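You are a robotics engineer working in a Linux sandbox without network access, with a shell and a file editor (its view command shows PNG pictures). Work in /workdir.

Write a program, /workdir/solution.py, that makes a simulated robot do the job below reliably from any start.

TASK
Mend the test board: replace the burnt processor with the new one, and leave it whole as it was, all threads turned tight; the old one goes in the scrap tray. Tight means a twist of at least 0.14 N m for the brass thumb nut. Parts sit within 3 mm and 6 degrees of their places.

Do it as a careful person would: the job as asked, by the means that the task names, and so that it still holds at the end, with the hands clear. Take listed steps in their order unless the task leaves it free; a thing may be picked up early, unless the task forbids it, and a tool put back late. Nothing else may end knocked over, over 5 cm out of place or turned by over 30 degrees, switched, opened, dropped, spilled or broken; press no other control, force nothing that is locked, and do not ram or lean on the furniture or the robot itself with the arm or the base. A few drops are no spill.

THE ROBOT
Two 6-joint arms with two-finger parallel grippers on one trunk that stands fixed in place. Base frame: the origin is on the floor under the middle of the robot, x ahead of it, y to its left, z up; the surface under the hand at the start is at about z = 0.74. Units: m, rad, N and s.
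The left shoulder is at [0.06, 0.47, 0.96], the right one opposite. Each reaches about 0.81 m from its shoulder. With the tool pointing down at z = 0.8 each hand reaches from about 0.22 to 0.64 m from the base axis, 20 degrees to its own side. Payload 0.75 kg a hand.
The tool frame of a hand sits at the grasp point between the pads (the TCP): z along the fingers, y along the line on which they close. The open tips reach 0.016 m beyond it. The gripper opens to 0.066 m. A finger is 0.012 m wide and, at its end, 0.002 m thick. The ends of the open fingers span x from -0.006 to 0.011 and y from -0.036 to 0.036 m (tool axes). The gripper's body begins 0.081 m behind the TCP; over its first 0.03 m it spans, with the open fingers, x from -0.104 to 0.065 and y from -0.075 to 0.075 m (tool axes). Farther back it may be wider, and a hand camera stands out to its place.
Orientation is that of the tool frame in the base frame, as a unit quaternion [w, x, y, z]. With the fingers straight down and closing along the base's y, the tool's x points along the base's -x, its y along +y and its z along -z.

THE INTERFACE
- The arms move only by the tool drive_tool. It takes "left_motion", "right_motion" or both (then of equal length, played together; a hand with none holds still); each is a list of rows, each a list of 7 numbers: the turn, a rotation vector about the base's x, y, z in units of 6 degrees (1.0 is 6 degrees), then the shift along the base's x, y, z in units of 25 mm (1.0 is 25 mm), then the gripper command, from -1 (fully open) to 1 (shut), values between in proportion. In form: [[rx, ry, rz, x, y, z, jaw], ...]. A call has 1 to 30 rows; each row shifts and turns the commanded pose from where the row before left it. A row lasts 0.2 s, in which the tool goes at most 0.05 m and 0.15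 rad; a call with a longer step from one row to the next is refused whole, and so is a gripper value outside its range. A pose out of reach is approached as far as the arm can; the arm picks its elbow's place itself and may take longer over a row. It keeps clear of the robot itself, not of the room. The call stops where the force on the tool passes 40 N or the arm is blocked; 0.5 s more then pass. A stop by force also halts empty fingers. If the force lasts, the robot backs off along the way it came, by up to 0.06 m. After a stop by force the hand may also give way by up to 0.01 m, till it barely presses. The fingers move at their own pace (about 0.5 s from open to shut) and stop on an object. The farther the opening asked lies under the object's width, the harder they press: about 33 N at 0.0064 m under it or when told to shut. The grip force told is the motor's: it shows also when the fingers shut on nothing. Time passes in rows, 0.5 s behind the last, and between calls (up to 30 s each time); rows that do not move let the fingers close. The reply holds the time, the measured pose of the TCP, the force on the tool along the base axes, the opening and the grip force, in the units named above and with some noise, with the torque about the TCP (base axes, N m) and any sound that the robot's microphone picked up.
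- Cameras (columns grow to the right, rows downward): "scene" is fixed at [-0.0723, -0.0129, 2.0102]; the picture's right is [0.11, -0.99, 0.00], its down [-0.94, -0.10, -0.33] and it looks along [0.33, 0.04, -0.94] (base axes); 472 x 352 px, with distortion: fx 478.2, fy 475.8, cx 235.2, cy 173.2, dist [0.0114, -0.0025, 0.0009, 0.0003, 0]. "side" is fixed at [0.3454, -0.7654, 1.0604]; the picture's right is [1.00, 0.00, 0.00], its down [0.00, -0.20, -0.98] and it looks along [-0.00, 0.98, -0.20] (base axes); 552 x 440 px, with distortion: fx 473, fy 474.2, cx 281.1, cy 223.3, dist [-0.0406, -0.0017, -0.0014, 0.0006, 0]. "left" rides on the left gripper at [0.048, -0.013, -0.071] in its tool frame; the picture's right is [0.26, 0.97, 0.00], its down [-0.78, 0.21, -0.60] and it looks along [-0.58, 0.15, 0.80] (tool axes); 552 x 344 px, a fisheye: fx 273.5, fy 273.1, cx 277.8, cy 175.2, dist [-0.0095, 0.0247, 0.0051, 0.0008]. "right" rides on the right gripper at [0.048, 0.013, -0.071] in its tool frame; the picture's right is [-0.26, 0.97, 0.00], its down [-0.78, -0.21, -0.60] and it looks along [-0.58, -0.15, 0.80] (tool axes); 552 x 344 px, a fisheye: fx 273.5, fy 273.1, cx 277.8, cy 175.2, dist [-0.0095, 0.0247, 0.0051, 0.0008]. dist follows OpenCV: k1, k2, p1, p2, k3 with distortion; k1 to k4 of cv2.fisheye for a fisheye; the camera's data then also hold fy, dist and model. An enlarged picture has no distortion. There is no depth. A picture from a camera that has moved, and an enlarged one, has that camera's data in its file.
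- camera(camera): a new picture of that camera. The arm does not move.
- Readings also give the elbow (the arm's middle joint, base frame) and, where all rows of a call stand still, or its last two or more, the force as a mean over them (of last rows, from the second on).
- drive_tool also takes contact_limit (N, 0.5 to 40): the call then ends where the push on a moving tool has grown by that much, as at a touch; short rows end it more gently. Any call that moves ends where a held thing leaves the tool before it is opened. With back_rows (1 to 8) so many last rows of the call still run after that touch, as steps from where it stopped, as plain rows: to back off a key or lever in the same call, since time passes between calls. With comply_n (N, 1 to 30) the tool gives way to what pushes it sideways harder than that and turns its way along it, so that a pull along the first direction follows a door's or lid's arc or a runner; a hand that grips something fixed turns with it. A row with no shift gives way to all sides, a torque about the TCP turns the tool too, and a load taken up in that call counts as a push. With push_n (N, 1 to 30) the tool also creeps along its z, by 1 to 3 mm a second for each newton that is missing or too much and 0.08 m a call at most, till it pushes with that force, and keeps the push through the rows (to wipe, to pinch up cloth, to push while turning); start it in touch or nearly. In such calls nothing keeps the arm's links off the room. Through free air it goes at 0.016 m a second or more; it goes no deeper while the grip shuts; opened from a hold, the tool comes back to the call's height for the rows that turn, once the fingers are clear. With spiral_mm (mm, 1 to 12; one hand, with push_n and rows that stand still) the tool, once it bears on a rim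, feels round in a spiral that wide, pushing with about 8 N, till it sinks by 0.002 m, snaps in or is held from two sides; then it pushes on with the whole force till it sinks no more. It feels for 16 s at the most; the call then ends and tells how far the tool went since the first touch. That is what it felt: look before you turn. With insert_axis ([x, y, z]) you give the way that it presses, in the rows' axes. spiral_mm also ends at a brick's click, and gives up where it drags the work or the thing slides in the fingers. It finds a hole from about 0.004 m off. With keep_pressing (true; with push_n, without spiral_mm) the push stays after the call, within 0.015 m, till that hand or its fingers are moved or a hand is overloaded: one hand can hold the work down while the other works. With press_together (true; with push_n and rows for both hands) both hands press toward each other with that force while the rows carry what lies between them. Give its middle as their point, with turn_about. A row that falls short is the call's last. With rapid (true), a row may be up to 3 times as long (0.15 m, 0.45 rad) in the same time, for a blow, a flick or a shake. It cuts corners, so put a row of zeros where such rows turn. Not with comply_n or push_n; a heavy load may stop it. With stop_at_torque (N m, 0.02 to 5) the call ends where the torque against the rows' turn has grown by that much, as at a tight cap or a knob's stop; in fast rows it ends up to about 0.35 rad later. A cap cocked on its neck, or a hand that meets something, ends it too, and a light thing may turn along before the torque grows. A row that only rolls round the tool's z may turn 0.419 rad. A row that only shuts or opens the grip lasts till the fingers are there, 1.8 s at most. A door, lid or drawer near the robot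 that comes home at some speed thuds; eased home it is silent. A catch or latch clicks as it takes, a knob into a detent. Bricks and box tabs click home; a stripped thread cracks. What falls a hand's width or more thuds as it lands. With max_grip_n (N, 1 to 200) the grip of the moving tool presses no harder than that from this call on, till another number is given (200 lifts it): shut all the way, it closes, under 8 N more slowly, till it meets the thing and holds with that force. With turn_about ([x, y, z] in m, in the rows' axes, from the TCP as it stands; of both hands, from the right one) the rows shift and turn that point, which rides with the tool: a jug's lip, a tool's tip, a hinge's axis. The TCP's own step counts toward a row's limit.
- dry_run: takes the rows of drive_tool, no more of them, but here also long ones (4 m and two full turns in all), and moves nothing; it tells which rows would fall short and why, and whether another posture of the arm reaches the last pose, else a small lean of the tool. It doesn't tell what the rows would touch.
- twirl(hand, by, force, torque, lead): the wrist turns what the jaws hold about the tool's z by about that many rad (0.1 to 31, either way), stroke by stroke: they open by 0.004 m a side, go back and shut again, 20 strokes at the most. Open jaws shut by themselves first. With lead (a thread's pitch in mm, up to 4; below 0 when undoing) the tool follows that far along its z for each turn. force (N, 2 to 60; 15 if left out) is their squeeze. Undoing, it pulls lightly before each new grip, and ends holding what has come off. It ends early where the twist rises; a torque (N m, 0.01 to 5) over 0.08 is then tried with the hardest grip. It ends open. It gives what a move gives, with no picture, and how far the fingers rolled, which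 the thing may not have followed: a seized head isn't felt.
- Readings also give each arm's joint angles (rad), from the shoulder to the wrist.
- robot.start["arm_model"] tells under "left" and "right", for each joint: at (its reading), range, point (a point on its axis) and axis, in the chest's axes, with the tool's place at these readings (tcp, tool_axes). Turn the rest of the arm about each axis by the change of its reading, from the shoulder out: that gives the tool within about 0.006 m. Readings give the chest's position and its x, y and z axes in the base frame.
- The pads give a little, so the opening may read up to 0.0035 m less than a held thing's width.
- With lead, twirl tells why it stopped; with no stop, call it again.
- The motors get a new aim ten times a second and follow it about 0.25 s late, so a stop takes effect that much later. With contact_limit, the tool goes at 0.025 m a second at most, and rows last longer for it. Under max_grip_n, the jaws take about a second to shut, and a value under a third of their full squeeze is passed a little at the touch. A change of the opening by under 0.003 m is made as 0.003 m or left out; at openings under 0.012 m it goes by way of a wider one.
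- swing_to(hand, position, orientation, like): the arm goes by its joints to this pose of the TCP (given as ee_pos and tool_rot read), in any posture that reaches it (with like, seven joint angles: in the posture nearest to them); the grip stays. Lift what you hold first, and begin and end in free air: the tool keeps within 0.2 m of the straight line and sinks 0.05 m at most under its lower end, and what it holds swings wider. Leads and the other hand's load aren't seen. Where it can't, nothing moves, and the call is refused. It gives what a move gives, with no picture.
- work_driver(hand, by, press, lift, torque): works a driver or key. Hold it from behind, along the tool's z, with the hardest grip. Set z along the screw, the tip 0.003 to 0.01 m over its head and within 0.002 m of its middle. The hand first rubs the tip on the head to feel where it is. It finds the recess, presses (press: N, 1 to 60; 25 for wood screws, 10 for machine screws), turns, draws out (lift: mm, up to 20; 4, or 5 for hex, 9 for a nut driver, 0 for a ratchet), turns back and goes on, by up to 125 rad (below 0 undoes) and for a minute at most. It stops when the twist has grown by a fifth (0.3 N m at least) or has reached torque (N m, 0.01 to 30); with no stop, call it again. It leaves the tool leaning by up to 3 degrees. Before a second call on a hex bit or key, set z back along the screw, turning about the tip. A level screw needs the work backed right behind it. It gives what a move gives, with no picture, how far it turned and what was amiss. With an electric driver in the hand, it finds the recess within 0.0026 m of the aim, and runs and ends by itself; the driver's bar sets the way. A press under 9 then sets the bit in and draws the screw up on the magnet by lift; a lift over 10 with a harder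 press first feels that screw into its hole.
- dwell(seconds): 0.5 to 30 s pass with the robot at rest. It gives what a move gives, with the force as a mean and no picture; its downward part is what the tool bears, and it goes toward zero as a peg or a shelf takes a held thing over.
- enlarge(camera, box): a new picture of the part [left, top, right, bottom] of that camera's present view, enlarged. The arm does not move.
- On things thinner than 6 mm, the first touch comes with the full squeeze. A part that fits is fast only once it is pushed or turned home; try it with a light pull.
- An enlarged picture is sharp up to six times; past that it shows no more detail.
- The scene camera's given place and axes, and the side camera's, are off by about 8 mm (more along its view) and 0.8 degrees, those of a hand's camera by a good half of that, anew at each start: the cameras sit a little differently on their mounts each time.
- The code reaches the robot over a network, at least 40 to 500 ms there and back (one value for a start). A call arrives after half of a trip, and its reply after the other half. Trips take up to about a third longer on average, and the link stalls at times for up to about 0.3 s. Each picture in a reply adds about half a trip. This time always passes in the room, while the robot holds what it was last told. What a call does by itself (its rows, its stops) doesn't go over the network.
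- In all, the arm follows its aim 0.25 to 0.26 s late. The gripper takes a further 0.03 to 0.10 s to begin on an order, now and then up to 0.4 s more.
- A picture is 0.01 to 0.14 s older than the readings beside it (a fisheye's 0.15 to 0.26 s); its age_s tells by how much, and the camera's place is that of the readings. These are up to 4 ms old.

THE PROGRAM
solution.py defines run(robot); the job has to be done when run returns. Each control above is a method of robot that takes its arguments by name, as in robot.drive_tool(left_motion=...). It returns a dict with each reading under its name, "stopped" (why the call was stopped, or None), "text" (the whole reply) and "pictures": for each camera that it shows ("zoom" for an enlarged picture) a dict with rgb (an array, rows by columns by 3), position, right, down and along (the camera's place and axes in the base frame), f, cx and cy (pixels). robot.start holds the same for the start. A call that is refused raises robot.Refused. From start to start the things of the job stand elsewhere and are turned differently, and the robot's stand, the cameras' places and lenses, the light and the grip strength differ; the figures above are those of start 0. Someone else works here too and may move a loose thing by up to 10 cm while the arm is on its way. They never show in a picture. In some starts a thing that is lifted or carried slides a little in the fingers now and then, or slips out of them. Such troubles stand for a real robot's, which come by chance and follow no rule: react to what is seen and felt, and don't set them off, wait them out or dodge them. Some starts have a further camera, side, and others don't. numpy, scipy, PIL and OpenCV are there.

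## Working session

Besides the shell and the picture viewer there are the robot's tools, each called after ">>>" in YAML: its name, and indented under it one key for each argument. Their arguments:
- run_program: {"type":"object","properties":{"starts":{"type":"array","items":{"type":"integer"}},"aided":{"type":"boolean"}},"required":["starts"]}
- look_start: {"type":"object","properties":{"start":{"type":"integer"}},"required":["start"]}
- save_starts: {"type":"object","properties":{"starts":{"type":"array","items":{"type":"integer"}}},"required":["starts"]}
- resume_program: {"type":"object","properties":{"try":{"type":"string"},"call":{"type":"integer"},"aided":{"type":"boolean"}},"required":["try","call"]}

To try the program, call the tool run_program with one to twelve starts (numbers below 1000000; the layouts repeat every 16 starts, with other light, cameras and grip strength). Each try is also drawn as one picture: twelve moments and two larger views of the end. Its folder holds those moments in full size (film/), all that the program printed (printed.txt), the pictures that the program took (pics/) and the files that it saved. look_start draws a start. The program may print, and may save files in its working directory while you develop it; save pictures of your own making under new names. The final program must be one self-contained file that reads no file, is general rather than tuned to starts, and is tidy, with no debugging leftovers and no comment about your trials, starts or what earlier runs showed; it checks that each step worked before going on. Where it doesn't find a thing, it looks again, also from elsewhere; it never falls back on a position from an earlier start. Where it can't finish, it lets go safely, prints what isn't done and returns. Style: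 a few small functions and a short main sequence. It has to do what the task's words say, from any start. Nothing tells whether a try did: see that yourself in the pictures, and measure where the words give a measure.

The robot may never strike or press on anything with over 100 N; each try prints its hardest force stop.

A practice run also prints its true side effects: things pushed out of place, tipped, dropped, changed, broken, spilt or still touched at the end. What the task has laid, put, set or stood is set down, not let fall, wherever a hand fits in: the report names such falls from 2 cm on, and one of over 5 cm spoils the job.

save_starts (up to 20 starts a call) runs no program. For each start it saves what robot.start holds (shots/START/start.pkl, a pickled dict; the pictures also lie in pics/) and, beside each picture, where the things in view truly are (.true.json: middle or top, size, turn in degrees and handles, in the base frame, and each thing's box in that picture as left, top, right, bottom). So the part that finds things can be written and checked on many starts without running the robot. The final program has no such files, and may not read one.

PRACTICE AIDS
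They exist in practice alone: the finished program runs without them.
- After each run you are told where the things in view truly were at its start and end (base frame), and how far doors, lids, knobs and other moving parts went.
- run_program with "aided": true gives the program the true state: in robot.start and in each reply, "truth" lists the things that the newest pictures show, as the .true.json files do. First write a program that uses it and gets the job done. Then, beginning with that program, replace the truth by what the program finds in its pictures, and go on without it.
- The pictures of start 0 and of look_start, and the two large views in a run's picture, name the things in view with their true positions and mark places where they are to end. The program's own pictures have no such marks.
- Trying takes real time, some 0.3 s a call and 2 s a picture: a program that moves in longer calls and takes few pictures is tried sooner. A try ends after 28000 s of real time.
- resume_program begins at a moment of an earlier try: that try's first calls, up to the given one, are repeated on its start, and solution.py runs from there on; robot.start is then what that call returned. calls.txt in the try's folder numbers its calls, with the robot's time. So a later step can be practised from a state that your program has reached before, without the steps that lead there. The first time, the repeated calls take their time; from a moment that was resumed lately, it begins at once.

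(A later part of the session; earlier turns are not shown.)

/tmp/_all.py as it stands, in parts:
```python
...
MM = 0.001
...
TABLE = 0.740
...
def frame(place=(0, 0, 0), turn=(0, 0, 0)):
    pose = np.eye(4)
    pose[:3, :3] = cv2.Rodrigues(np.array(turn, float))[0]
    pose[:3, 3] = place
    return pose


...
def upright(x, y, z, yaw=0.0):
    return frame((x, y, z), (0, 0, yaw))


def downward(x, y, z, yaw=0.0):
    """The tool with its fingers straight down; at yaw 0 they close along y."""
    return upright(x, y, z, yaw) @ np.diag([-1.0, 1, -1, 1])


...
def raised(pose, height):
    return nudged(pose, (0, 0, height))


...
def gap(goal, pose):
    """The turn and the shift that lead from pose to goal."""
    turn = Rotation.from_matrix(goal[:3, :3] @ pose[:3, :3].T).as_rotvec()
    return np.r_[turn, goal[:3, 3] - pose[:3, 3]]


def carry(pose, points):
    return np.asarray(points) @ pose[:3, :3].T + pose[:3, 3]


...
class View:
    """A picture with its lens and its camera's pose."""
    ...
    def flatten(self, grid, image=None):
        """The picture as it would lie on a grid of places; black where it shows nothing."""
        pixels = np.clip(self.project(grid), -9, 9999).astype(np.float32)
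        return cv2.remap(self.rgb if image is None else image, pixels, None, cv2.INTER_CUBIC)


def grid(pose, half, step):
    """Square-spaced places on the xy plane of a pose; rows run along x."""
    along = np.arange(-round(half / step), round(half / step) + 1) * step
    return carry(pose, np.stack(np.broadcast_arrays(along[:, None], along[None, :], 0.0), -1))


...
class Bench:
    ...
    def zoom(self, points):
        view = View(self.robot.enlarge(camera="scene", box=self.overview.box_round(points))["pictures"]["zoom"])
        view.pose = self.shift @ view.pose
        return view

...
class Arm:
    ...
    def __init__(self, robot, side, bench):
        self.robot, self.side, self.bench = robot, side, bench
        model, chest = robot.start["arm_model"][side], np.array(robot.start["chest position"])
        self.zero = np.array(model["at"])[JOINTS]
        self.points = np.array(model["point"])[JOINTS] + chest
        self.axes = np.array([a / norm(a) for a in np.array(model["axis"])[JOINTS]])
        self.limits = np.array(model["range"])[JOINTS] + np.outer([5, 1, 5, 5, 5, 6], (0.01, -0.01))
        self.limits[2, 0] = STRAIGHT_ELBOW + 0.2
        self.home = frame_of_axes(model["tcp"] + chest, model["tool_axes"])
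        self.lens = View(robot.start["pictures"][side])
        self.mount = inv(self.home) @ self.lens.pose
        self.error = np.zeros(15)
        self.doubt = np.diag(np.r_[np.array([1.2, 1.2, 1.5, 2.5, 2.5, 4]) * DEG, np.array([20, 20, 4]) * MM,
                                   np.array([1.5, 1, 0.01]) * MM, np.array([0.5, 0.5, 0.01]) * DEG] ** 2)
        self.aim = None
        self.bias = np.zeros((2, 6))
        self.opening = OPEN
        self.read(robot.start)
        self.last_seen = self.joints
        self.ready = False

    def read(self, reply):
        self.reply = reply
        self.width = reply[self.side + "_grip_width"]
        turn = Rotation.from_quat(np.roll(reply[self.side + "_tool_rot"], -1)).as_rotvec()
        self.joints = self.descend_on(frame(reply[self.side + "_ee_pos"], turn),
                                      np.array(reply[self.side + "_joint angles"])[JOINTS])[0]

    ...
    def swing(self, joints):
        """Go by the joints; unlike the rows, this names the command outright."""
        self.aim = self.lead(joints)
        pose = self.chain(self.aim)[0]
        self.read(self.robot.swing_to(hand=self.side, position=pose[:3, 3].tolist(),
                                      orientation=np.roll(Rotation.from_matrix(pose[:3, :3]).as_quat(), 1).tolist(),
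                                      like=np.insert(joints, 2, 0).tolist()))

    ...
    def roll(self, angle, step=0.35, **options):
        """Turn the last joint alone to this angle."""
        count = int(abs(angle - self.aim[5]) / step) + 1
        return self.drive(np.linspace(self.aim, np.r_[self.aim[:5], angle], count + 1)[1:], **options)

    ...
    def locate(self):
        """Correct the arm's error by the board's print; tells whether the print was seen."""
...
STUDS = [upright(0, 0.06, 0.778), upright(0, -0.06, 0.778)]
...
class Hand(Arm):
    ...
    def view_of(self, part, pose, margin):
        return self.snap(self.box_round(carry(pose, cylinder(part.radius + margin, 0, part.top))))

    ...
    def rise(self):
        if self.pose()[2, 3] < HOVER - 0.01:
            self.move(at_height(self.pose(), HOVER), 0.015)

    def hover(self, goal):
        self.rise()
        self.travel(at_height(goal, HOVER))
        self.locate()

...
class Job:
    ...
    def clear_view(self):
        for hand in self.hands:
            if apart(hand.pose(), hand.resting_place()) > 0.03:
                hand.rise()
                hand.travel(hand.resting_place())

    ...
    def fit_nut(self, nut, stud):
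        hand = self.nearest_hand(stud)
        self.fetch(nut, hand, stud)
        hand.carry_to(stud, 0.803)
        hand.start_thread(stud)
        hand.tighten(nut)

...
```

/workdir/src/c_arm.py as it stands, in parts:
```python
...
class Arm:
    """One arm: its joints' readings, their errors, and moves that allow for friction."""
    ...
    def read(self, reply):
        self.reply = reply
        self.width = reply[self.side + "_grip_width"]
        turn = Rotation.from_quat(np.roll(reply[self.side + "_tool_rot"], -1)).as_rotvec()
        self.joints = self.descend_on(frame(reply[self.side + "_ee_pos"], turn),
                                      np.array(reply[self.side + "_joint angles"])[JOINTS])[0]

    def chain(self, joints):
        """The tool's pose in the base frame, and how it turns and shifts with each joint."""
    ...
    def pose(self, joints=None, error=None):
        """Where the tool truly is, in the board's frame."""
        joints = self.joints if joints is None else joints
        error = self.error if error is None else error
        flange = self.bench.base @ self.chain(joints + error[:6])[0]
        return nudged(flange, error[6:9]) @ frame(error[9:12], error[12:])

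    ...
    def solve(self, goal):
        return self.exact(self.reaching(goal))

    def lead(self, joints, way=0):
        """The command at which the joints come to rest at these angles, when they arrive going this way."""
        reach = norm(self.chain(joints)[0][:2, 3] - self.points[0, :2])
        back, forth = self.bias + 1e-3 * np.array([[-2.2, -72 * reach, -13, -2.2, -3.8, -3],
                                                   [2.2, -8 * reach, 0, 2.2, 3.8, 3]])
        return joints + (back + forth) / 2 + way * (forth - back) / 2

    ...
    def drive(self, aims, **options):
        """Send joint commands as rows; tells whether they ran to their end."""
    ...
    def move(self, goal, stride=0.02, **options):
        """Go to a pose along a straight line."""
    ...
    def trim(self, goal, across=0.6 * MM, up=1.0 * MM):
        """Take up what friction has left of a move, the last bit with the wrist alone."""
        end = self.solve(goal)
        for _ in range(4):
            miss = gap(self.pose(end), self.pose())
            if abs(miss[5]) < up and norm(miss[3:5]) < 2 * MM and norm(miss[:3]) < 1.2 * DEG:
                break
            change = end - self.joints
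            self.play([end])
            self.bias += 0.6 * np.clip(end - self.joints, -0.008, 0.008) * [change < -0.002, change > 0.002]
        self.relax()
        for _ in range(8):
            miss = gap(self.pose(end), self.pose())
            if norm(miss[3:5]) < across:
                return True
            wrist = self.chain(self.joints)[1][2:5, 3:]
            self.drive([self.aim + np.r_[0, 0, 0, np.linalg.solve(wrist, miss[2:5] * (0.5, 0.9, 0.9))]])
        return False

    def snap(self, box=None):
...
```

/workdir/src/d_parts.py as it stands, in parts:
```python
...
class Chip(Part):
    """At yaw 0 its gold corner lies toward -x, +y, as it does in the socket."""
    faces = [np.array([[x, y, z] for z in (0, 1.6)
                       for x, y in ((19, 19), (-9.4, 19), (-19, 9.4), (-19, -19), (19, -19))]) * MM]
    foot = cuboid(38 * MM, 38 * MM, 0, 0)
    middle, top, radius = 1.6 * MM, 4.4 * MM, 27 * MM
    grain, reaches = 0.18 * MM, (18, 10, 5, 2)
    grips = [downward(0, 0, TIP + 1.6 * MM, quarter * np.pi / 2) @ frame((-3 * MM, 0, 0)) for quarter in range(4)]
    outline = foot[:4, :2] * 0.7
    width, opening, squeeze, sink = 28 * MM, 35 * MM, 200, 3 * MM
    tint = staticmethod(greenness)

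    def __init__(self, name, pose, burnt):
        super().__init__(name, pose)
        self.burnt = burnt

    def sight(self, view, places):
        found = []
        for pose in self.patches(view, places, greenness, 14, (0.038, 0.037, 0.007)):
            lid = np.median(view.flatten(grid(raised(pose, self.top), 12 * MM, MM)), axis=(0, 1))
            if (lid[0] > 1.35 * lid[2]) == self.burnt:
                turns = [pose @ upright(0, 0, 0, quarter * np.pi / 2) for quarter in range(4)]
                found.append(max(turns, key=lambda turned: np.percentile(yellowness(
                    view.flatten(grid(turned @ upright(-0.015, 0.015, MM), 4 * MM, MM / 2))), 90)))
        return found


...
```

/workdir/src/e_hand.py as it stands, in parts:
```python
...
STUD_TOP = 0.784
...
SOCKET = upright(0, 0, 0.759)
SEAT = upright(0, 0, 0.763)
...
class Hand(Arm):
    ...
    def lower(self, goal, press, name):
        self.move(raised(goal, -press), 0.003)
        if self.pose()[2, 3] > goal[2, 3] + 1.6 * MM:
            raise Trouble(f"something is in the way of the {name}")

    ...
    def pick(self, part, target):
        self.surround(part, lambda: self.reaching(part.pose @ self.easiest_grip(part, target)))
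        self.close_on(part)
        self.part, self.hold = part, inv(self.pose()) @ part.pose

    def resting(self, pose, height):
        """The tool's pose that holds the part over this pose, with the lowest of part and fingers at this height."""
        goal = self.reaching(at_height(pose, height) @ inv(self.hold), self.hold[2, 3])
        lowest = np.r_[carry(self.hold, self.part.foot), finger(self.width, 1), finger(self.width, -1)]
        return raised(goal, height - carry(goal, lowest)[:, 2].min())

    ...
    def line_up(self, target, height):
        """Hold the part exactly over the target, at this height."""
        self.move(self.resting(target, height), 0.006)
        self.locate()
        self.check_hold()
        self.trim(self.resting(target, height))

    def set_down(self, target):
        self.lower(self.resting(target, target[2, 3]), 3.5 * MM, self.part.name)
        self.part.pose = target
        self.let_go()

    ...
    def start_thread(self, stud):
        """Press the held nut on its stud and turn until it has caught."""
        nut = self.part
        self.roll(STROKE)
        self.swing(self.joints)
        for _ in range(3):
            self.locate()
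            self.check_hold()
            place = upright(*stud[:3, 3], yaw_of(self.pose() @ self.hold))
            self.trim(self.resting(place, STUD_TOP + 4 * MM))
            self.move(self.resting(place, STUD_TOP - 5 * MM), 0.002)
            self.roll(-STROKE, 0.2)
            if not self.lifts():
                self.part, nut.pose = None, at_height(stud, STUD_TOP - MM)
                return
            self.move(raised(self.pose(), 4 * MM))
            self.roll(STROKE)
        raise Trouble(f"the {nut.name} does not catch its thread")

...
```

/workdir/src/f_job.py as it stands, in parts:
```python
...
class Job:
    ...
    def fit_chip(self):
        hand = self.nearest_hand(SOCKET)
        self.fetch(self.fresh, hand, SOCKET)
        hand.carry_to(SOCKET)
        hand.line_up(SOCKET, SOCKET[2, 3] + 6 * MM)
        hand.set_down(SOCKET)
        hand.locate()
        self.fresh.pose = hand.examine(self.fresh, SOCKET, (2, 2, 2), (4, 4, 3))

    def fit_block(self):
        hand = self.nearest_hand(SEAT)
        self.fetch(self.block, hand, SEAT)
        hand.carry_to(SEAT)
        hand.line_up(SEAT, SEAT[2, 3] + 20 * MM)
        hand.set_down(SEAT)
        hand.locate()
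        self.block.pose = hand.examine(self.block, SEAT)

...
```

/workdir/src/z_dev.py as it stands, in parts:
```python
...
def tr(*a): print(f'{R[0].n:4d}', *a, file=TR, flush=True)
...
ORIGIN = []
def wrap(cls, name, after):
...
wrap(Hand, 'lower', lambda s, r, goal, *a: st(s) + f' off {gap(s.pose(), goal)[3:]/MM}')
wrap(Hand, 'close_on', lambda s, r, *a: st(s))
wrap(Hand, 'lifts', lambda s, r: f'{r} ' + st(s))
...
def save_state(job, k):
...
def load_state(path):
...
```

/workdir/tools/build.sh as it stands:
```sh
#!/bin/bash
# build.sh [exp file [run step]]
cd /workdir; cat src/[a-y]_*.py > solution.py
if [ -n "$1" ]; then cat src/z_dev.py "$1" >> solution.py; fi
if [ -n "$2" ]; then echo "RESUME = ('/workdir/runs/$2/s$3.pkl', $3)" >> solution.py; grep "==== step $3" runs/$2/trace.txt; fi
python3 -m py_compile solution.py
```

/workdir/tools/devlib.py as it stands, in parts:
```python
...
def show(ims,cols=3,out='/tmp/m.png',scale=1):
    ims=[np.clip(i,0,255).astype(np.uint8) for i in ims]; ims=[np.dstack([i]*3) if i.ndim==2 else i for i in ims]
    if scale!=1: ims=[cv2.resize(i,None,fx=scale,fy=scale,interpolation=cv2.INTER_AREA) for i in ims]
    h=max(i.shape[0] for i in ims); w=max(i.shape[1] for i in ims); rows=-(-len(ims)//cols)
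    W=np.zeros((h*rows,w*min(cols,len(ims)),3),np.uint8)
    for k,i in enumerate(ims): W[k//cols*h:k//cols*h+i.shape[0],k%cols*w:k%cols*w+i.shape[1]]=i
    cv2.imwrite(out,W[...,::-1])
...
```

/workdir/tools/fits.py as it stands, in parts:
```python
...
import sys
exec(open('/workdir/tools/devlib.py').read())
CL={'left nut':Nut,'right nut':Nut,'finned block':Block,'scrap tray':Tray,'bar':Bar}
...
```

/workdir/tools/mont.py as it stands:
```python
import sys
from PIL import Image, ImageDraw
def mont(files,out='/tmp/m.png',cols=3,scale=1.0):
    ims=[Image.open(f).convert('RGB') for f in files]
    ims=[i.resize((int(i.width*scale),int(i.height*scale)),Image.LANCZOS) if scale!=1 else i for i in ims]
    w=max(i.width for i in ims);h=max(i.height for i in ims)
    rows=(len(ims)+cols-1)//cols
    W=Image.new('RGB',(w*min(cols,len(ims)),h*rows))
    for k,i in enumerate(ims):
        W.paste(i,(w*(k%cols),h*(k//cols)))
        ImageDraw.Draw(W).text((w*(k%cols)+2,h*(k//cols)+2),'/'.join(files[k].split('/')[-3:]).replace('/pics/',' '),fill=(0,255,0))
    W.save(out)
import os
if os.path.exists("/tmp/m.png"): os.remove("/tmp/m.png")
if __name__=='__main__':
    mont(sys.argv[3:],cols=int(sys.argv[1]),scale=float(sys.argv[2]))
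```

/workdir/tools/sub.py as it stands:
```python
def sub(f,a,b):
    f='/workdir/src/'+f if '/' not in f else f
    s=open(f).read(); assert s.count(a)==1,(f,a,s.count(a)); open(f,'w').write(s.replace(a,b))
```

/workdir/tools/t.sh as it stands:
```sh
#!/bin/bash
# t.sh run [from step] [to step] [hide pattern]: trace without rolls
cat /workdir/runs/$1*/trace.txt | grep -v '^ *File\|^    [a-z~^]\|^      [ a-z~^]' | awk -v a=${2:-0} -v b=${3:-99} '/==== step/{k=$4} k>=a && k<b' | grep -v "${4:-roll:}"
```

```bash
cd /workdir && python3 - <<'E'
exec(open('/workdir/tools/sub.py').read())
sub('d_parts.py',"((19, 19), (-9.4, 19), (-19, 9.4), (-19, -19), (19, -19))]) * MM]","((1, 1), (-0.5, 1), (-1, 0.5), (-1, -1), (1, -1))]) * (18.85, 18.85, 1) * MM]")
sub('c_arm.py','''            wrist = self.chain(self.joints)[1][2:5, 3:]
            self.drive([self.aim + np.r_[0, 0, 0, np.linalg.solve(wrist, miss[2:5] * (0.5, 0.9, 0.9))]])
        return False
''','''            self.drive([self.aim + 0.9 * self.by_wrist(miss)])
        return False

    def by_wrist(self, miss):
        """The turns of the wrist's joints that take up a miss sideways."""
        return np.r_[0, 0, 0, np.linalg.solve(self.chain(self.joints)[1][2:5, 3:], miss[2:5] * (0.5, 1, 1))]

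    def sink(self, goal, press=3 * MM):
        """Go straight down toward a pose in short steps, until it is reached or the hand bears on something."""
        plan, steer, stalled = self.pose(), np.zeros(6), 0.0
        way = np.sign(np.round((self.solve(raised(plan, -0.01)) - self.joints) / 0.003))
        while self.pose()[2, 3] > goal[2, 3] + MM and stalled < press:
            before, plan = self.pose(), raised(plan, -2 * MM)
            if not self.drive([self.lead(self.solve(plan), way) + steer]):
                break
            sunk = before[2, 3] - self.pose()[2, 3]
            stalled = 0.0 if sunk > MM else stalled + 2 * MM - sunk
            if sunk > MM:
                steer += 0.7 * self.by_wrist(gap(goal, self.pose()))
''')
sub('e_hand.py','''        self.move(raised(goal, -press), 0.003)
        if self.pose()[2, 3] > goal[2, 3] + 1.6 * MM:
''','''        self.sink(raised(goal, -press))
        if self.pose()[2, 3] > goal[2, 3] + 1.8 * MM:
''')
sub('e_hand.py','''        self.part, self.hold = part, inv(self.pose()) @ part.pose

''','''        self.part, self.hold = part, inv(self.pose()) @ part.pose
        self.hold[1, 3] = 0

''')
sub('e_hand.py',"self.lower(self.resting(target, target[2, 3]), 3.5 * MM, self.part.name)","self.lower(self.resting(target, target[2, 3]), 6 * MM, self.part.name)")
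sub('e_hand.py',"""            self.trim(self.resting(place, STUD_TOP + 4 * MM))
            self.move(self.resting(place, STUD_TOP - 5 * MM), 0.002)
""","""            self.trim(self.resting(place, STUD_TOP + 7 * MM))
            self.sink(self.resting(place, STUD_TOP - 6 * MM))
""")
sub('d_parts.py',"28 * MM, 35 * MM, 200, 3 * MM","28 * MM, 35 * MM, 200, 5 * MM")
sub('f_job.py',"hand.line_up(SOCKET, SOCKET[2, 3] + 6 * MM)","hand.line_up(SOCKET, SOCKET[2, 3] + 10 * MM)")
sub('f_job.py',"hand.line_up(SEAT, SEAT[2, 3] + 20 * MM)","hand.line_up(SEAT, SEAT[2, 3] + 22 * MM)")
sub('z_dev.py',"wrap(Hand, 'close_on'","""wrap(Arm, 'drive', lambda s, r, *a, **k: SINK and SINK.append((s.pose()[:3, 3] - SINK[0][:3, 3]) / MM))
SINK = []; _sink = Arm.sink
def sink(s, goal, *a):
    SINK[:] = [goal]; _sink(s, goal, *a); tr('sink:', *[f'{p[0]:.1f},{p[1]:.1f},{p[2]:.1f}' for p in SINK[1:]], f'F{s.reply[s.side + "_force"][2]}'); SINK[:] = []
Arm.sink = sink
wrap(Hand, 'close_on'""")
E
tools/build.sh exp/full.py 030_start0 6
```

```text
 351 ==== step 6
```

>>> resume_program:
  try: "030_start0"
  call: 351
  aided: true

```text
start 0: the program ran to its end; ended at 574 s after 75 calls; force stops 0; side effects: none; picture: runs/031_start0/film.png
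truly, at the start (base frame, m): new processor middle [0.267, 0.008, 0.755], turned -86.0 degrees; finned aluminium block middle [0.412, 0.112, 0.78], turned -90.0 degrees; black clamp bar middle [0.412, 0.112, 0.773], turned -90.0 degrees; brass thumb nut middle [0.412, 0.172, 0.788], turned -90.0 degrees; brass thumb nut middle [0.412, 0.052, 0.788], turned -90.0 degrees; rig scrap top [0.437, -0.088, 0.744], turned -90.0 degrees; pink chip rest middle [0.262, 0.317, 0.746], turned -90.0 degrees; pink chip rest middle [0.267, 0.008, 0.746], turned -86.0 degrees; scrap tray middle [0.437, -0.088, 0.751], turned -90.0 degrees; swab tube middle [0.315, 0.507, 0.781], turned -90.0 degrees; black blower middle [0.267, -0.265, 0.745], turned -98.0 degrees; disk caddy middle [0.387, -0.263, 0.745], turned -87.0 degrees; test board leaflet middle [0.689, 0.059, 0.873], turned -72.0 degrees; green swab lid middle [0.315, 0.563, 0.748], turned -90.0 degrees; yellow dusting brush middle [0.315, 0.62, 0.785], turned -90.0 degrees
truly, at the end (base frame, m): new processor middle [0.412, 0.112, 0.761], turned -90.0 degrees; finned aluminium block middle [0.412, 0.112, 0.78], turned -90.0 degrees; black clamp bar middle [0.413, 0.111, 0.774], turned -90.0 degrees; brass thumb nut middle [0.38, 0.28, 0.751], turned 87.0 degrees; brass thumb nut middle [0.256, 0.246, 0.75], turned 76.0 degrees; burnt processor middle [0.433, -0.082, 0.746], turned -90.0 degrees; rig scrap top [0.437, -0.088, 0.744], turned -90.0 degrees; pink chip rest middle [0.262, 0.317, 0.746], turned -90.0 degrees; pink chip rest middle [0.267, 0.008, 0.746], turned -86.0 degrees; swab tube middle [0.315, 0.507, 0.781], turned -90.0 degrees; blue main board middle [0.327, -0.41, 0.748], turned -88.0 degrees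; yellow dusting brush middle [0.315, 0.62, 0.785], turned -90.0 degrees; pink cooler rest middle [0.497, -0.36, 0.748], turned -90.0 degrees; scrap tray middle [0.437, -0.088, 0.751], turned -90.0 degrees; black blower middle [0.267, -0.265, 0.745], turned -98.0 degrees; disk caddy middle [0.387, -0.263, 0.745], turned -87.0 degrees
FAILED Trouble('the left nut is not as it should be')
```

```bash
cd /workdir && tools/t.sh 031 0 99 xxxx
```

```text
 351 ==== step 6
 355 find: finned block [  0.5 193.    0. ] y-0.0 t0.0 T:(1,193,0 y0 t0)
 360 fit: finned block [  0.4 193.   -0.6] y0.0 t0.4 d[-0.1 -0.4 -0.6] m1.00 T:(1,193,0 y0 t0)
 365 fit: finned block [  0.5 192.9  -0.1] y-0.0 t0.5 d[ 0.2 -0.1  0.4] m0.99 T:(1,193,0 y0 t0)
 381 sink: -1.0,0.8,20.5 -0.4,0.5,18.6 -0.1,-0.2,16.6 0.1,-0.2,15.1 -0.5,0.1,13.2 -0.9,0.3,10.7 -0.6,0.0,8.1 -0.3,0.1,6.1 -0.1,0.1,3.7 -0.1,0.2,2.4 0.1,0.0,0.5 F4.3
 381 lower: l [  0.7 190.5  32.4] y-90.0 t0.2 F[-0.1 -0.8  4.3] w65.7 g0.0 off [0.1 0.  0.5]
 382 close_on: l [  0.7 190.6  32.2] y-90.0 t0.2 F[-0.3 -0.3  7. ] w57.4 g32.9
 384 fit: finned block [  0.6 193.3  48.1] y0.0 t0.6 d[ 0.  -0.3 -0.3] m0.90 T:(1,194,48 y0 t0)
 384 check_hold: [ 2.2  0.  32.6] tilt [0.6 0. ]
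 388 fit: finned block [-2.1  0.9 46.6] y-0.2 t0.5 d[ 0.   0.1 -0. ] m0.88 T:(-2,1,46 y0 t1)
 388 check_hold: [ 2.3  0.  32.6] tilt [0.5 0. ]
 391 fit: finned block [-1.8  1.7 41.9] y-0.0 t0.6 d[ 0. -0. -0.] m0.86 T:(-1,2,41 y0 t1)
 391 check_hold: [ 2.3  0.  32.7] tilt [ 0.6 -0. ]
 407 sink: -1.5,2.2,23.3 -0.1,0.7,22.3 -0.4,1.2,20.0 -0.4,0.4,17.8 -0.3,0.4,15.6 -0.1,0.3,14.1 -0.8,0.7,10.3 0.2,-0.4,8.0 0.1,-0.6,7.3 0.4,-0.7,6.4 0.5,-0.7,6.0 F7.3
 407 lower: l [ 0.5 -3.3 55.7] y-90.1 t0.3 F[0.  1.2 7.3] w57.4 g32.9 off [ 0.5 -0.7  0. ]
 412 fit: finned block [ 0.6 -0.9 22.6] y0.1 t0.8 d[ 0.6 -0.9 -0.4] m0.94 T:(0,0,23 y0 t0)
 412 ==== step 7
 416 find: left nut [-117.2  141.2    0. ] y-0.0 t0.0 T:(-118,140,0 y148 t0) (-156,134,0 y166 t0)
 421 fit: left nut [-118.9  140.4    1.1] y-0.2 t0.5 d[-2.1 -0.2  1.1] m0.97 T:(-118,140,0 y148 t0) (-156,134,0 y166 t0)
 426 fit: left nut [-118.9  140.4    1.1] y-0.2 t0.0 d[0. 0. 0.] m0.00 T:(-32,168,-2 y177 t90) (-156,134,0 y166 t0)
 426 Traceback (most recent call last):
<run_path>.Trouble: the left nut is not as it should be
```

```bash
cd /workdir && python3 - <<'E'
import pickle,numpy as np
L=pickle.load(open('runs/031_start0/log.pkl','rb'))
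for n,name,kw,r in L[-9:]:
    print(n,name,{k:(np.round(v,2).tolist() if 'motion' in k and len(v)<3 else v if 'motion' not in k else len(v)) for k,v in kw.items() if k not in('like','orientation')})
    if 'left_ee_pos' in r: print('    ',r['time'],r['left_ee_pos'],r['left_force'],r['left_grip_width'],r['left_joint angles'])
    print('    ',[(t['centre'],t['tilt']) for t in r.get('truth',[]) if 'nut' in t['name']], [l for l in r['text'].split('\n') if 'sound' in l or 'heard' in l or 'mic' in l])
E
python3 tools/mont.py 3 0.8 $(ls runs/031_start0/pics/*.png | tail -6); cat runs/031_start0/printed.txt
```

```text
418 swing_to {'hand': 'left', 'position': [0.30017929519266834, 0.25631019682598283, 0.8679297723688661]}
     568.4 [0.2976, 0.2582, 0.8616] [1.7, -1.7, -4.1] 0.0361 [0.723, 0.12, 0.0, 2.136, 0.01, 0.932, 0.66]
     [([0.294, 0.252, 0.75], 0), ([0.256, 0.246, 0.75], 0)] []
419 enlarge {'camera': 'left', 'box': [13, 66, 203, 252]}
     [([0.294, 0.252, 0.75], 0), ([0.256, 0.246, 0.75], 0)] []
420 enlarge {'camera': 'left', 'box': [218, 27, 324, 129]}
     [([0.294, 0.252, 0.75], 0), ([0.256, 0.246, 0.75], 0)] []
421 enlarge {'camera': 'left', 'box': [245, 52, 296, 105]}
     [([0.294, 0.252, 0.75], 0), ([0.256, 0.246, 0.75], 0)] []
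422 drive_tool {'left_motion': [[0.12, 0.07, -0.04, -0.15, 0.06, -1.15, -0.09], [-0.01, -0.05, -0.04, -0.04, -0.01, -0.9, -0.09]]}
     570.5 [0.2949, 0.2578, 0.8166] [1.6, -1.0, 4.3] 0.0361 [0.733, 0.222, 0.0, 2.189, 0.003, 0.771, 0.668]
     [([0.329, 0.269, 0.754], 105), ([0.256, 0.246, 0.75], 0)] []
423 swing_to {'hand': 'left', 'position': [0.29848308099051735, 0.2547877230311563, 0.8223966014729852]}
     571.4 [0.2944, 0.2581, 0.8159] [1.6, -1.1, -2.4] 0.0361 [0.733, 0.225, 0.0, 2.189, 0.003, 0.773, 0.668]
     [([0.38, 0.28, 0.751], 90), ([0.256, 0.246, 0.75], 0)] []
424 drive_tool {'left_motion': 5}
     573.1 [0.2947, 0.2586, 0.7843] [1.4, -1.3, 4.1] 0.0361 [0.731, 0.312, 0.0, 2.204, 0.003, 0.665, 0.67]
     [([0.38, 0.28, 0.751], 90), ([0.256, 0.246, 0.75], 0)] []
425 enlarge {'camera': 'left', 'box': [0, 104, 172, 312]}
     [([0.38, 0.28, 0.751], 90), ([0.256, 0.246, 0.75], 0)] []
426 enlarge {'camera': 'left', 'box': [224, 83, 305, 171]}
     [([0.38, 0.28, 0.751], 90), ([0.256, 0.246, 0.75], 0)] []
FAILED Trouble('the left nut is not as it should be')
```

View /tmp/m.png

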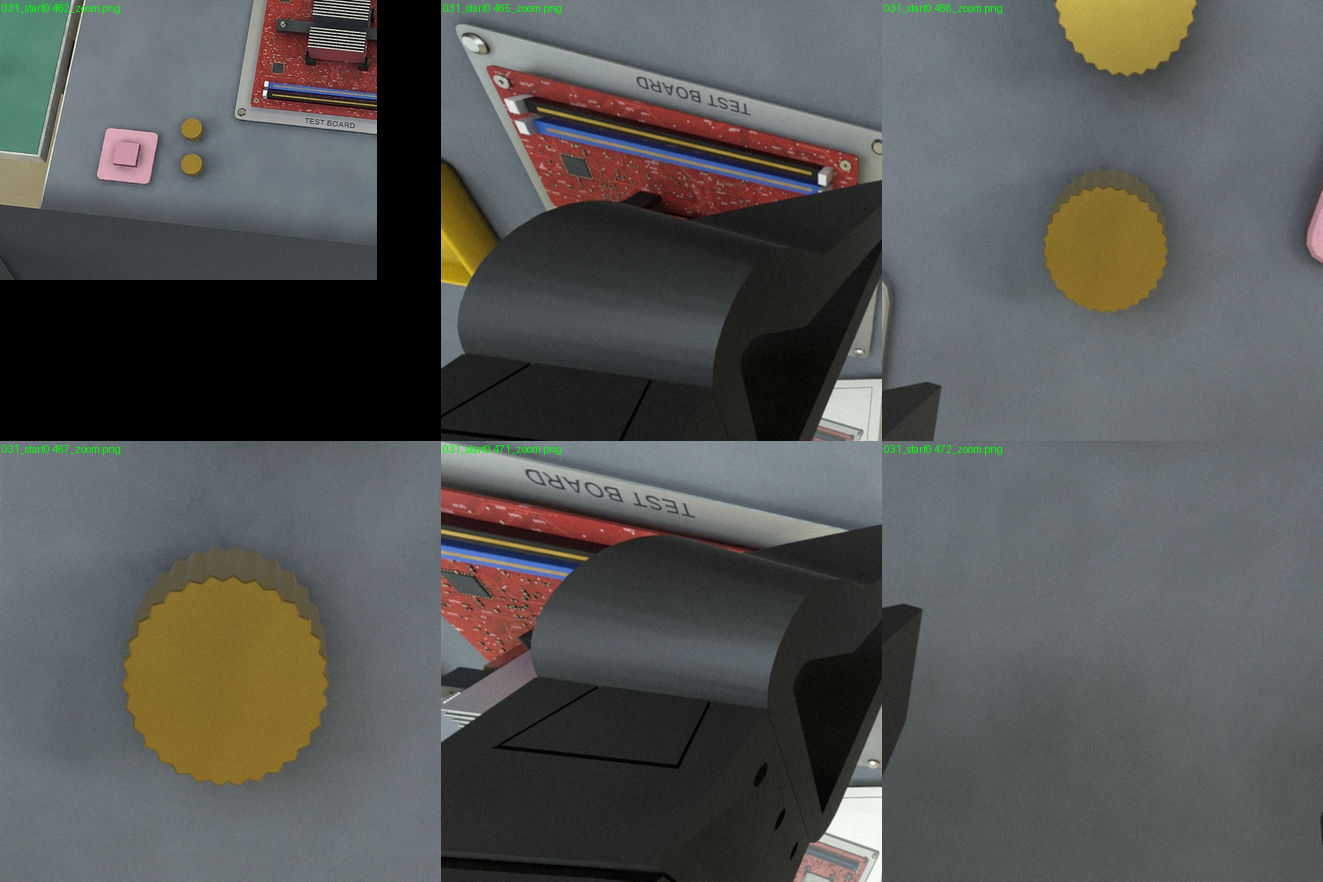

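```bash
cd /workdir
cat > exp/nut2.py <<'E'
RESUME = None
def experiment(robot):
    job = load_state(RESUME[0])
    for k in (1, 0):
        tr('==== step', 8 - k)
        try: job.fit_nut(job.nuts[k], STUDS[k]); save_state(job, 8); break
        except Trouble as t: tr(t)
E
tools/build.sh exp/nut2.py 031_start0 7
```

```text
 412 ==== step 7
```

>>> resume_program:
  try: "031_start0"
  call: 412
  aided: true

```text
start 0: the program ran to its end; ended at 949 s after 325 calls; force stops 3, the hardest at 55 N; side effects: rig sink is still touched; picture: runs/032_start0/film.png
truly, at the start (base frame, m): new processor middle [0.267, 0.008, 0.755], turned -86.0 degrees; finned aluminium block middle [0.412, 0.112, 0.78], turned -90.0 degrees; black clamp bar middle [0.412, 0.112, 0.773], turned -90.0 degrees; brass thumb nut middle [0.412, 0.172, 0.788], turned -90.0 degrees; brass thumb nut middle [0.412, 0.052, 0.788], turned -90.0 degrees; rig scrap top [0.437, -0.088, 0.744], turned -90.0 degrees; pink chip rest middle [0.262, 0.317, 0.746], turned -90.0 degrees; pink chip rest middle [0.267, 0.008, 0.746], turned -86.0 degrees; scrap tray middle [0.437, -0.088, 0.751], turned -90.0 degrees; swab tube middle [0.315, 0.507, 0.781], turned -90.0 degrees; black blower middle [0.267, -0.265, 0.745], turned -98.0 degrees; disk caddy middle [0.387, -0.263, 0.745], turned -87.0 degrees; test board leaflet middle [0.689, 0.059, 0.873], turned -72.0 degrees; green swab lid middle [0.315, 0.563, 0.748], turned -90.0 degrees; yellow dusting brush middle [0.315, 0.62, 0.785], turned -90.0 degrees
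truly, at the end (base frame, m): new processor middle [0.412, 0.112, 0.761], turned -90.0 degrees; finned aluminium block middle [0.412, 0.113, 0.781], turned -90.0 degrees; black clamp bar middle [0.412, 0.112, 0.774], turned -89.0 degrees; brass thumb nut middle [0.412, 0.172, 0.787], turned 172.0 degrees; brass thumb nut middle [0.292, 0.172, 0.75], turned 101.0 degrees; burnt processor middle [0.433, -0.082, 0.746], turned -90.0 degrees; rig scrap top [0.437, -0.088, 0.744], turned -90.0 degrees; pink chip rest middle [0.267, 0.008, 0.746], turned -86.0 degrees; pink chip rest middle [0.262, 0.317, 0.746], turned -90.0 degrees; scrap tray middle [0.437, -0.088, 0.751], turned -90.0 degrees; blue main board middle [0.327, -0.41, 0.748], turned -88.0 degrees; test board leaflet middle [0.689, 0.059, 0.873], turned -72.0 degrees; pink cooler rest middle [0.497, -0.36, 0.748], turned -90.0 degrees; black blower middle [0.267, -0.265, 0.745], turned -98.0 degrees; swab tube middle [0.315, 0.507, 0.781], turned -90.0 degrees; disk caddy middle [0.387, -0.263, 0.745], turned -87.0 degrees
```

```bash
cd /workdir && tools/t.sh 032 0 99 xxxx | cut -c1-220 | awk '/roll:/{printf "%s/%s/%s ", $5,$6,$7; next} {print}'
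```

```text
 412 ==== step 7
 416 find: right nut [-155.1  134.9    0. ] y-0.0 t0.0 T:(-118,140,0 y148 t0) (-156,134,0 y166 t0)
 421 fit: right nut [-156.4  133.6   -0. ] y-0.0 t0.3 d[-1.6 -0.3 -0. ] m0.99 T:(-118,140,0 y148 t0) (-156,134,0 y166 t0)
 425 locate: FAILED
 426 fit: right nut [-156.4  133.6   -0. ] y-0.0 t0.0 d[0. 0. 0.] m0.00 T:(-118,140,0 y148 t0) (-120,60,0 y191 t180)
 426 the right nut is not as it should be
 426 ==== step 8
 430 find: left nut [-117.3  141.2    0. ] y-0.0 t0.0 T:(-118,140,0 y148 t0) (-120,60,0 y191 t180)
 435 fit: left nut [-118.9  140.4    1.1] y-0.3 t0.6 d[-2.2 -0.3  1.1] m0.97 T:(-118,140,0 y148 t0) (-120,60,0 y191 t180)
 440 fit: left nut [-118.4  139.8    0.9] y-0.4 t0.4 d[ 0.5 -0.6 -0.2] m0.98 T:(-118,140,0 y148 t0) (-120,60,0 y191 t180)
 449 sink: -0.1,0.3,14.1 -0.5,0.6,12.0 -0.4,0.1,9.7 -0.4,0.5,7.8 -0.8,1.1,5.1 0.8,-0.8,3.0 -0.0,0.1,0.8 F2.8
 449 lower: l [-118.4  139.8   27.7] y-0.5 t0.4 F[-2.7  3.   2.8] w36.1 g0.0 off [-0.   0.1  0.8]
 450 close_on: l [-118.3  139.8   27.6] y-0.5 t0.4 F[-0.9 -0.7  5. ] w20.5 g32.7
 452 fit: left nut [-116.1  139.    64.1] y-0.4 t0.9 d[ 0.3  0.1 -0.3] m0.95 T:(-116,139,63 y148 t0) (-120,60,0 y191 t180)
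 452 check_hold: [-0.1  0.1 26.9] tilt [ 0.3 -0.1]
 456 fit: left nut [-0.5 59.4 62.2] y0.1 t0.2 d[-0. -0.  0.] m0.97 T:(0,59,62 y149 t1) (-120,60,0 y191 t180)
 456 check_hold: [-0.1  0.  26.9] tilt [ 0.3 -0. ]
-3/T-0.01/z89.3  460 fit: left nut [-1.2 59.1 62.3] y130.1 t1.0 d[0.  0.1 0. ] m0.96 T:(-1,59,62 y-82 t1) (-120,60,0 y191 t180)
 460 check_hold: [-0.2 -0.1 26.8] tilt [0.8 0.3]
 470 trim: missed [-0.7  0.5 -0.8]
 475 sink: -1.2,1.1,8.8 -1.1,0.9,6.8 -1.1,0.6,5.4 -1.0,0.6,5.3 -0.9,0.5,5.3 F19.0
5/T0.09/z68.3  478 lifts: False l [-1.  60.1 68.4] y159.0 t1.0 F[-3.8  2.  12.7] w20.1 g33.0
 488 close_on: l [-0.1 59.1 69.5] y129.8 t0.3 F[-3.3  2.1  0.2] w20.1 g32.7
8/T0.05/z69.5 7/T0.05/z69.4 2/T-0.01/z69.4 7/T-0.01/z69.3 6/T0.04/z69.0 6/T0.04/z68.9 7/T0.07/z69.0 5/T0.0/z69.0 4/T0.0/z69.0 4/T0.03/z69.0 2/T-0.04/z68.9 12/T0.07/z68.9  509 close_on: l [ 0.1 59.  69.1] y130.0 t0.2 F[-2.2  2.4  0. ] w20.1 g32.9
7/T0.03/z69.1 12/T0.11/z69.1 7/T0.0/z68.9 11/T0.03/z68.8 1/T0.02/z68.7 8/T0.03/z68.7 4/T0.03/z68.9 10/T0.05/z68.9 10/T0.09/z68.4 14/T0.02/z68.3 9/T-0.01/z68.6 11/T0.07/z68.6  529 close_on: l [-0.4 59.7 69.4] y130.2 t0.2 F[-2.6  2.3  0.8] w20.1 g33.1
7/T-0.01/z69.3 9/T0.01/z69.3 6/T0.02/z69.2 11/T0.1/z69.2 12/T0.07/z69.2 10/T0.02/z69.1 9/T0.02/z69.0 12/T0.06/z69.0 6/T0.0/z68.9 6/T-0.02/z68.9 10/T0.07/z68.9 7/T0.02/z68.8  551 close_on: l [ 0.4 58.9 66.4] y130.4 t0.2 F[-1.4  0.   1. ] w20.1 g33.0
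5/T0.0/z66.3 12/T0.05/z66.2 2/T0.06/z66.2 13/T0.11/z66.1 9/T0.07/z65.9 2/T-0.01/z66.0 3/T0.09/z66.0 -1/T-0.01/z65.8 7/T-0.01/z65.9 8/T0.04/z65.7 8/T-0.01/z65.9 11/T0.07/z65.6  577 trim: missed [-0.5 -0.8  1.5]
 579 close_on: l [ 0.3 59.6 66.8] y130.0 t0.4 F[ 6.3 -3.9  0. ] w20.1 g33.2
5/T0.02/z66.8 11/T0.08/z66.8 6/T0.05/z66.8 6/T0.07/z66.8 8/T0.04/z66.7 10/T0.05/z66.7 5/T0.04/z66.7 12/T0.05/z66.6 10/T0.1/z66.7 13/T0.06/z66.6 6/T0.02/z66.7 6/T0.0/z66.6  600 close_on: l [-0.  59.3 62.7] y130.1 t0.4 F[-2.2  1.3 -0.3] w20.1 g33.4
8/T0.1/z62.4 6/T0.07/z62.3 2/T-0.01/z62.2 4/T-0.02/z62.1 2/T-0.01/z62.0 4/T-0.02/z62.4 0/T0.03/z62.3 4/T-0.01/z62.3 11/T0.05/z62.2 8/T-0.04/z62.1 7/T0.09/z62.0 9/T0.04/z62.0  622 close_on: l [ 1.1 58.1 63.9] y129.8 t0.4 F[-3.6  2.2  0. ] w20.1 g33.6
11/T0.08/z63.8 11/T0.13/z63.4 15/T0.08/z63.5 9/T0.02/z63.5 14/T0.11/z63.4 9/T0.09/z63.3 8/T0.08/z63.2 10/T0.05/z63.4 8/T0.06/z62.8 13/T0.06/z63.1 3/T-0.01/z63.2 5/T-0.02/z63.1  644 close_on: l [ 0.3 59.5 64.6] y130.0 t0.0 F[0.3 0.5 0. ] w20.1 g33.3
11/T0.02/z64.5 12/T-0.02/z64.4 8/T0.0/z64.4 6/T0.0/z64.4 6/T0.03/z64.3 13/T0.07/z64.4 20/T0.13/z64.4 26/T0.2/z64.4 41/T0.32/z64.5 38/T0.25/z64.5  655    !! [drive_tool] stopped in row 3 (left hand): the held thing left the tool; the commanded pose is now the 
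0/T-0.01/z68.0 -12/T-0.06/z68.4  673 close_on: l [-0.  59.3 72.4] y129.7 t0.7 F[2.5 0.1 1.4] w20.1 g33.4
3/T-0.01/z71.9 17/T0.08/z71.8 16/T0.13/z71.6  677    !! [drive_tool] stopped in row 3 (left hand): the held thing left the tool; the commanded pose is now the 
0/T0.0/z70.3 -2/T-0.02/z70.5 -6/T-0.02/z71.3 -11/T-0.03/z72.1 -8/T0.11/z72.8 -1/T0.08/z71.6 8/T0.03/z71.2 14/T0.03/z71.2 18/T0.03/z71.2  699    !! [drive_tool] None left hand out of reach, approached as far as the arm can=row 1 (row 1: joint 6 at its end (1 is at the shoulder); short by 0.007 m and 0.035 rad)
 703 trim: missed [ 0.8 -0.4  5.5]
 705 close_on: l [-1.6 59.3 67. ] y131.4 t5.3 F[ 0.2 -2.   5.1] w20.5 g33.0
1/T0.25/z66.4 -13/T0.12/z65.1 -11/T0.16/z64.6 -2/T0.24/z64.2 -9/T0.25/z64.0 -10/T0.28/z64.0 -29/T0.21/z63.9 -46/T0.06/z64.1  714    !! [drive_tool] stopped in row 3 (left hand): the held thing left the tool; the commanded pose is now the 
0/T0.0/z65.1 -11/T-0.06/z65.0 -13/T-0.02/z66.1 -10/T-0.01/z67.6  720    !! [drive_tool] stopped in row 12 (left hand): the force on the tool passed its limit at 55 N (the reading
 723    !! [drive_tool] stopped in row 7 (left hand): the force on the tool passed its limit at 40 N (the readings
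 729    !! [drive_tool] None left hand out of reach, approached as far as the arm can=row 1 (row 1: joint 6 at its end (1 is at the shoulder); short by 0.003 m and 0.035 rad)
 730    !! [drive_tool] None left hand out of reach, approached as far as the arm can=row 1 (row 1: joint 6 at its end (1 is at the shoulder); short by 0.011 m and 0.07 rad)
 731    !! [drive_tool] None left hand out of reach, approached as far as the arm can=row 1 (row 1: joint 6 at its end (1 is at the shoulder); short by 0.011 m and 0.07 rad)
 732    !! [drive_tool] None left hand out of reach, approached as far as the arm can=row 1 (row 1: joint 6 at its end (1 is at the shoulder); short by 0.01 m and 0.07 rad)
 733    !! [drive_tool] None left hand out of reach, approached as far as the arm can=row 1 (row 1: joint 6 at its end (1 is at the shoulder); short by 0.01 m and 0.07 rad)
 734    !! [drive_tool] None left hand out of reach, approached as far as the arm can=row 1 (row 1: joint 6 at its end (1 is at the shoulder); short by 0.01 m and 0.07 rad)
 735    !! [drive_tool] None left hand out of reach, approached as far as the arm can=row 1 (row 1: joint 6 at its end (1 is at the shoulder); short by 0.01 m and 0.07 rad)
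 735 trim: missed [-18.4 -21.8   7. ]
 736    !! [drive_tool] stopped in row 1 (left hand): the force on the tool passed its limit at 40 N (the readings
 737    xx close_on: the fingers missed the left nut
 737 the fingers missed the left nut
```

```bash
cd /workdir
cat > /tmp/t.py <<'E'
exec(open('/workdir/tools/devlib.py').read())
s=pickle.load(open('shots/0/start.pkl','rb')); v=View(s['pictures']['side']); ims=[]
print(np.round(s['arm_model']['left']['range'],2))
for side in ('right','left'):
    P=frame(s[side+'_ee_pos'],Rotation.from_quat(np.roll(s[side+'_tool_rot'],-1)).as_rotvec())
    xs=np.arange(-140,120,.5); zs=np.arange(-260,30,.5)
    G=carry(P,np.stack(np.broadcast_arrays(xs[None,:],0.,zs[:,None]),-1)*MM); im=np.ascontiguousarray(np.clip(v.flatten(G)*1.6,0,255).astype(np.uint8))
    for x in range(-140,120,20): cv2.line(im,((x+140)*2,0),((x+140)*2,600),(0,160,0) if x else (255,0,0),1); cv2.putText(im,str(x),((x+140)*2,570),0,.35,(0,0,255))
    for z in range(-260,30,20): cv2.line(im,(0,(z+260)*2),(520,(z+260)*2),(0,160,0) if z else (255,0,0),1); cv2.putText(im,str(z),(0,(z+260)*2),0,.35,(0,0,255))
    ims.append(im)
show(ims,2)
E
python3 /tmp/t.py
```

```text
[[-3.05  3.05]
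 [-1.82  1.22]
 [ 0.    0.  ]
 [ 0.03  3.11]
 [-3.05  3.05]
 [-1.83  2.2 ]
 [-3.05  3.05]]
```

View /tmp/m.png

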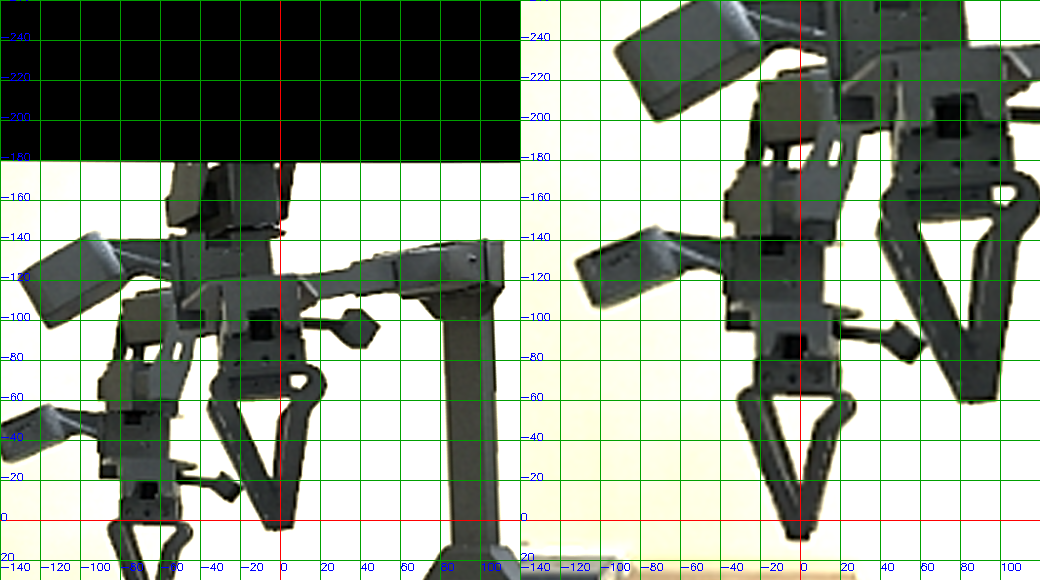

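```bash
cd /workdir && cat > exp/nutpics.py <<'E'
RESUME = None
def experiment(robot):
    job = load_state(RESUME[0]); h = job.hands[0]; h.read(robot.start); h.opening = 0.036; h.swing(h.joints); h.rise(); job.clear_view()
    D = []
    def keep(tag, v): D.append(dict(tag=tag, view={**v.__dict__, 'rgb': v.rgb.astype(np.uint8)}, tool=h.pose(), width=h.width, truth=R[0].truth['brass thumb nut']))
    T = R[0].truth['brass thumb nut']; tr(T)
    for t in T:
        p = upright(t['centre'][0] - ORIGIN[0], t['centre'][1] - ORIGIN[1], TABLE)
        keep('scene', job.bench.zoom(grid(p, .14, .14).reshape(-1, 3)))
        keep('scene2', job.bench.zoom(grid(p, .03, .03).reshape(-1, 3)))
    for t in T:
        p = upright(t['centre'][0] - ORIGIN[0], t['centre'][1] - ORIGIN[1], TABLE)
        for yaw in ((0, 1.57, 3.1, -1.57) if t['tilt'] > 20 else (0, -1.57)):
            h.hover(downward(*p[:3, 3], yaw)); keep('hover', h.view_of(job.nuts[0], p, 0.012))
            if yaw < 1:
                h.move(downward(*p[:2, 3], 0.785, yaw)); h.locate(); keep('near', h.view_of(job.nuts[0], p, 0.012))
    pickle.dump(dict(D=D, truth=None), open('data.pkl', 'wb'))
E
tools/build.sh exp/nutpics.py 031_start0 7
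```

```text
 412 ==== step 7
```

>>> resume_program:
  try: "031_start0"
  call: 424
  aided: true

```text
start 0: the program ran to its end; ended at 635 s after 48 calls; force stops 0; side effects: none; picture: runs/033_start0/film.png
truly, at the start (base frame, m): new processor middle [0.267, 0.008, 0.755], turned -86.0 degrees; finned aluminium block middle [0.412, 0.112, 0.78], turned -90.0 degrees; black clamp bar middle [0.412, 0.112, 0.773], turned -90.0 degrees; brass thumb nut middle [0.412, 0.172, 0.788], turned -90.0 degrees; brass thumb nut middle [0.412, 0.052, 0.788], turned -90.0 degrees; rig scrap top [0.437, -0.088, 0.744], turned -90.0 degrees; pink chip rest middle [0.262, 0.317, 0.746], turned -90.0 degrees; pink chip rest middle [0.267, 0.008, 0.746], turned -86.0 degrees; scrap tray middle [0.437, -0.088, 0.751], turned -90.0 degrees; swab tube middle [0.315, 0.507, 0.781], turned -90.0 degrees; black blower middle [0.267, -0.265, 0.745], turned -98.0 degrees; disk caddy middle [0.387, -0.263, 0.745], turned -87.0 degrees; test board leaflet middle [0.689, 0.059, 0.873], turned -72.0 degrees; green swab lid middle [0.315, 0.563, 0.748], turned -90.0 degrees; yellow dusting brush middle [0.315, 0.62, 0.785], turned -90.0 degrees
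truly, at the end (base frame, m): finned aluminium block middle [0.412, 0.112, 0.78], turned -90.0 degrees; black clamp bar middle [0.413, 0.111, 0.774], turned -90.0 degrees; brass thumb nut middle [0.38, 0.28, 0.751], turned 87.0 degrees; brass thumb nut middle [0.256, 0.246, 0.75], turned 76.0 degrees; burnt processor middle [0.433, -0.082, 0.746], turned -90.0 degrees; rig scrap top [0.437, -0.088, 0.744], turned -90.0 degrees; pink chip rest middle [0.262, 0.317, 0.746], turned -90.0 degrees; pink chip rest middle [0.267, 0.008, 0.746], turned -86.0 degrees; swab tube middle [0.315, 0.507, 0.781], turned -90.0 degrees; blue main board middle [0.327, -0.41, 0.748], turned -88.0 degrees; pink cooler rest middle [0.497, -0.36, 0.748], turned -90.0 degrees; black blower middle [0.267, -0.265, 0.745], turned -98.0 degrees; yellow dusting brush middle [0.315, 0.62, 0.785], turned -90.0 degrees; scrap tray middle [0.437, -0.088, 0.751], turned -90.0 degrees; disk caddy middle [0.387, -0.263, 0.745], turned -87.0 degrees; copper heat pipe middle [0.497, -0.358, 0.753], turned -90.0 degrees
```

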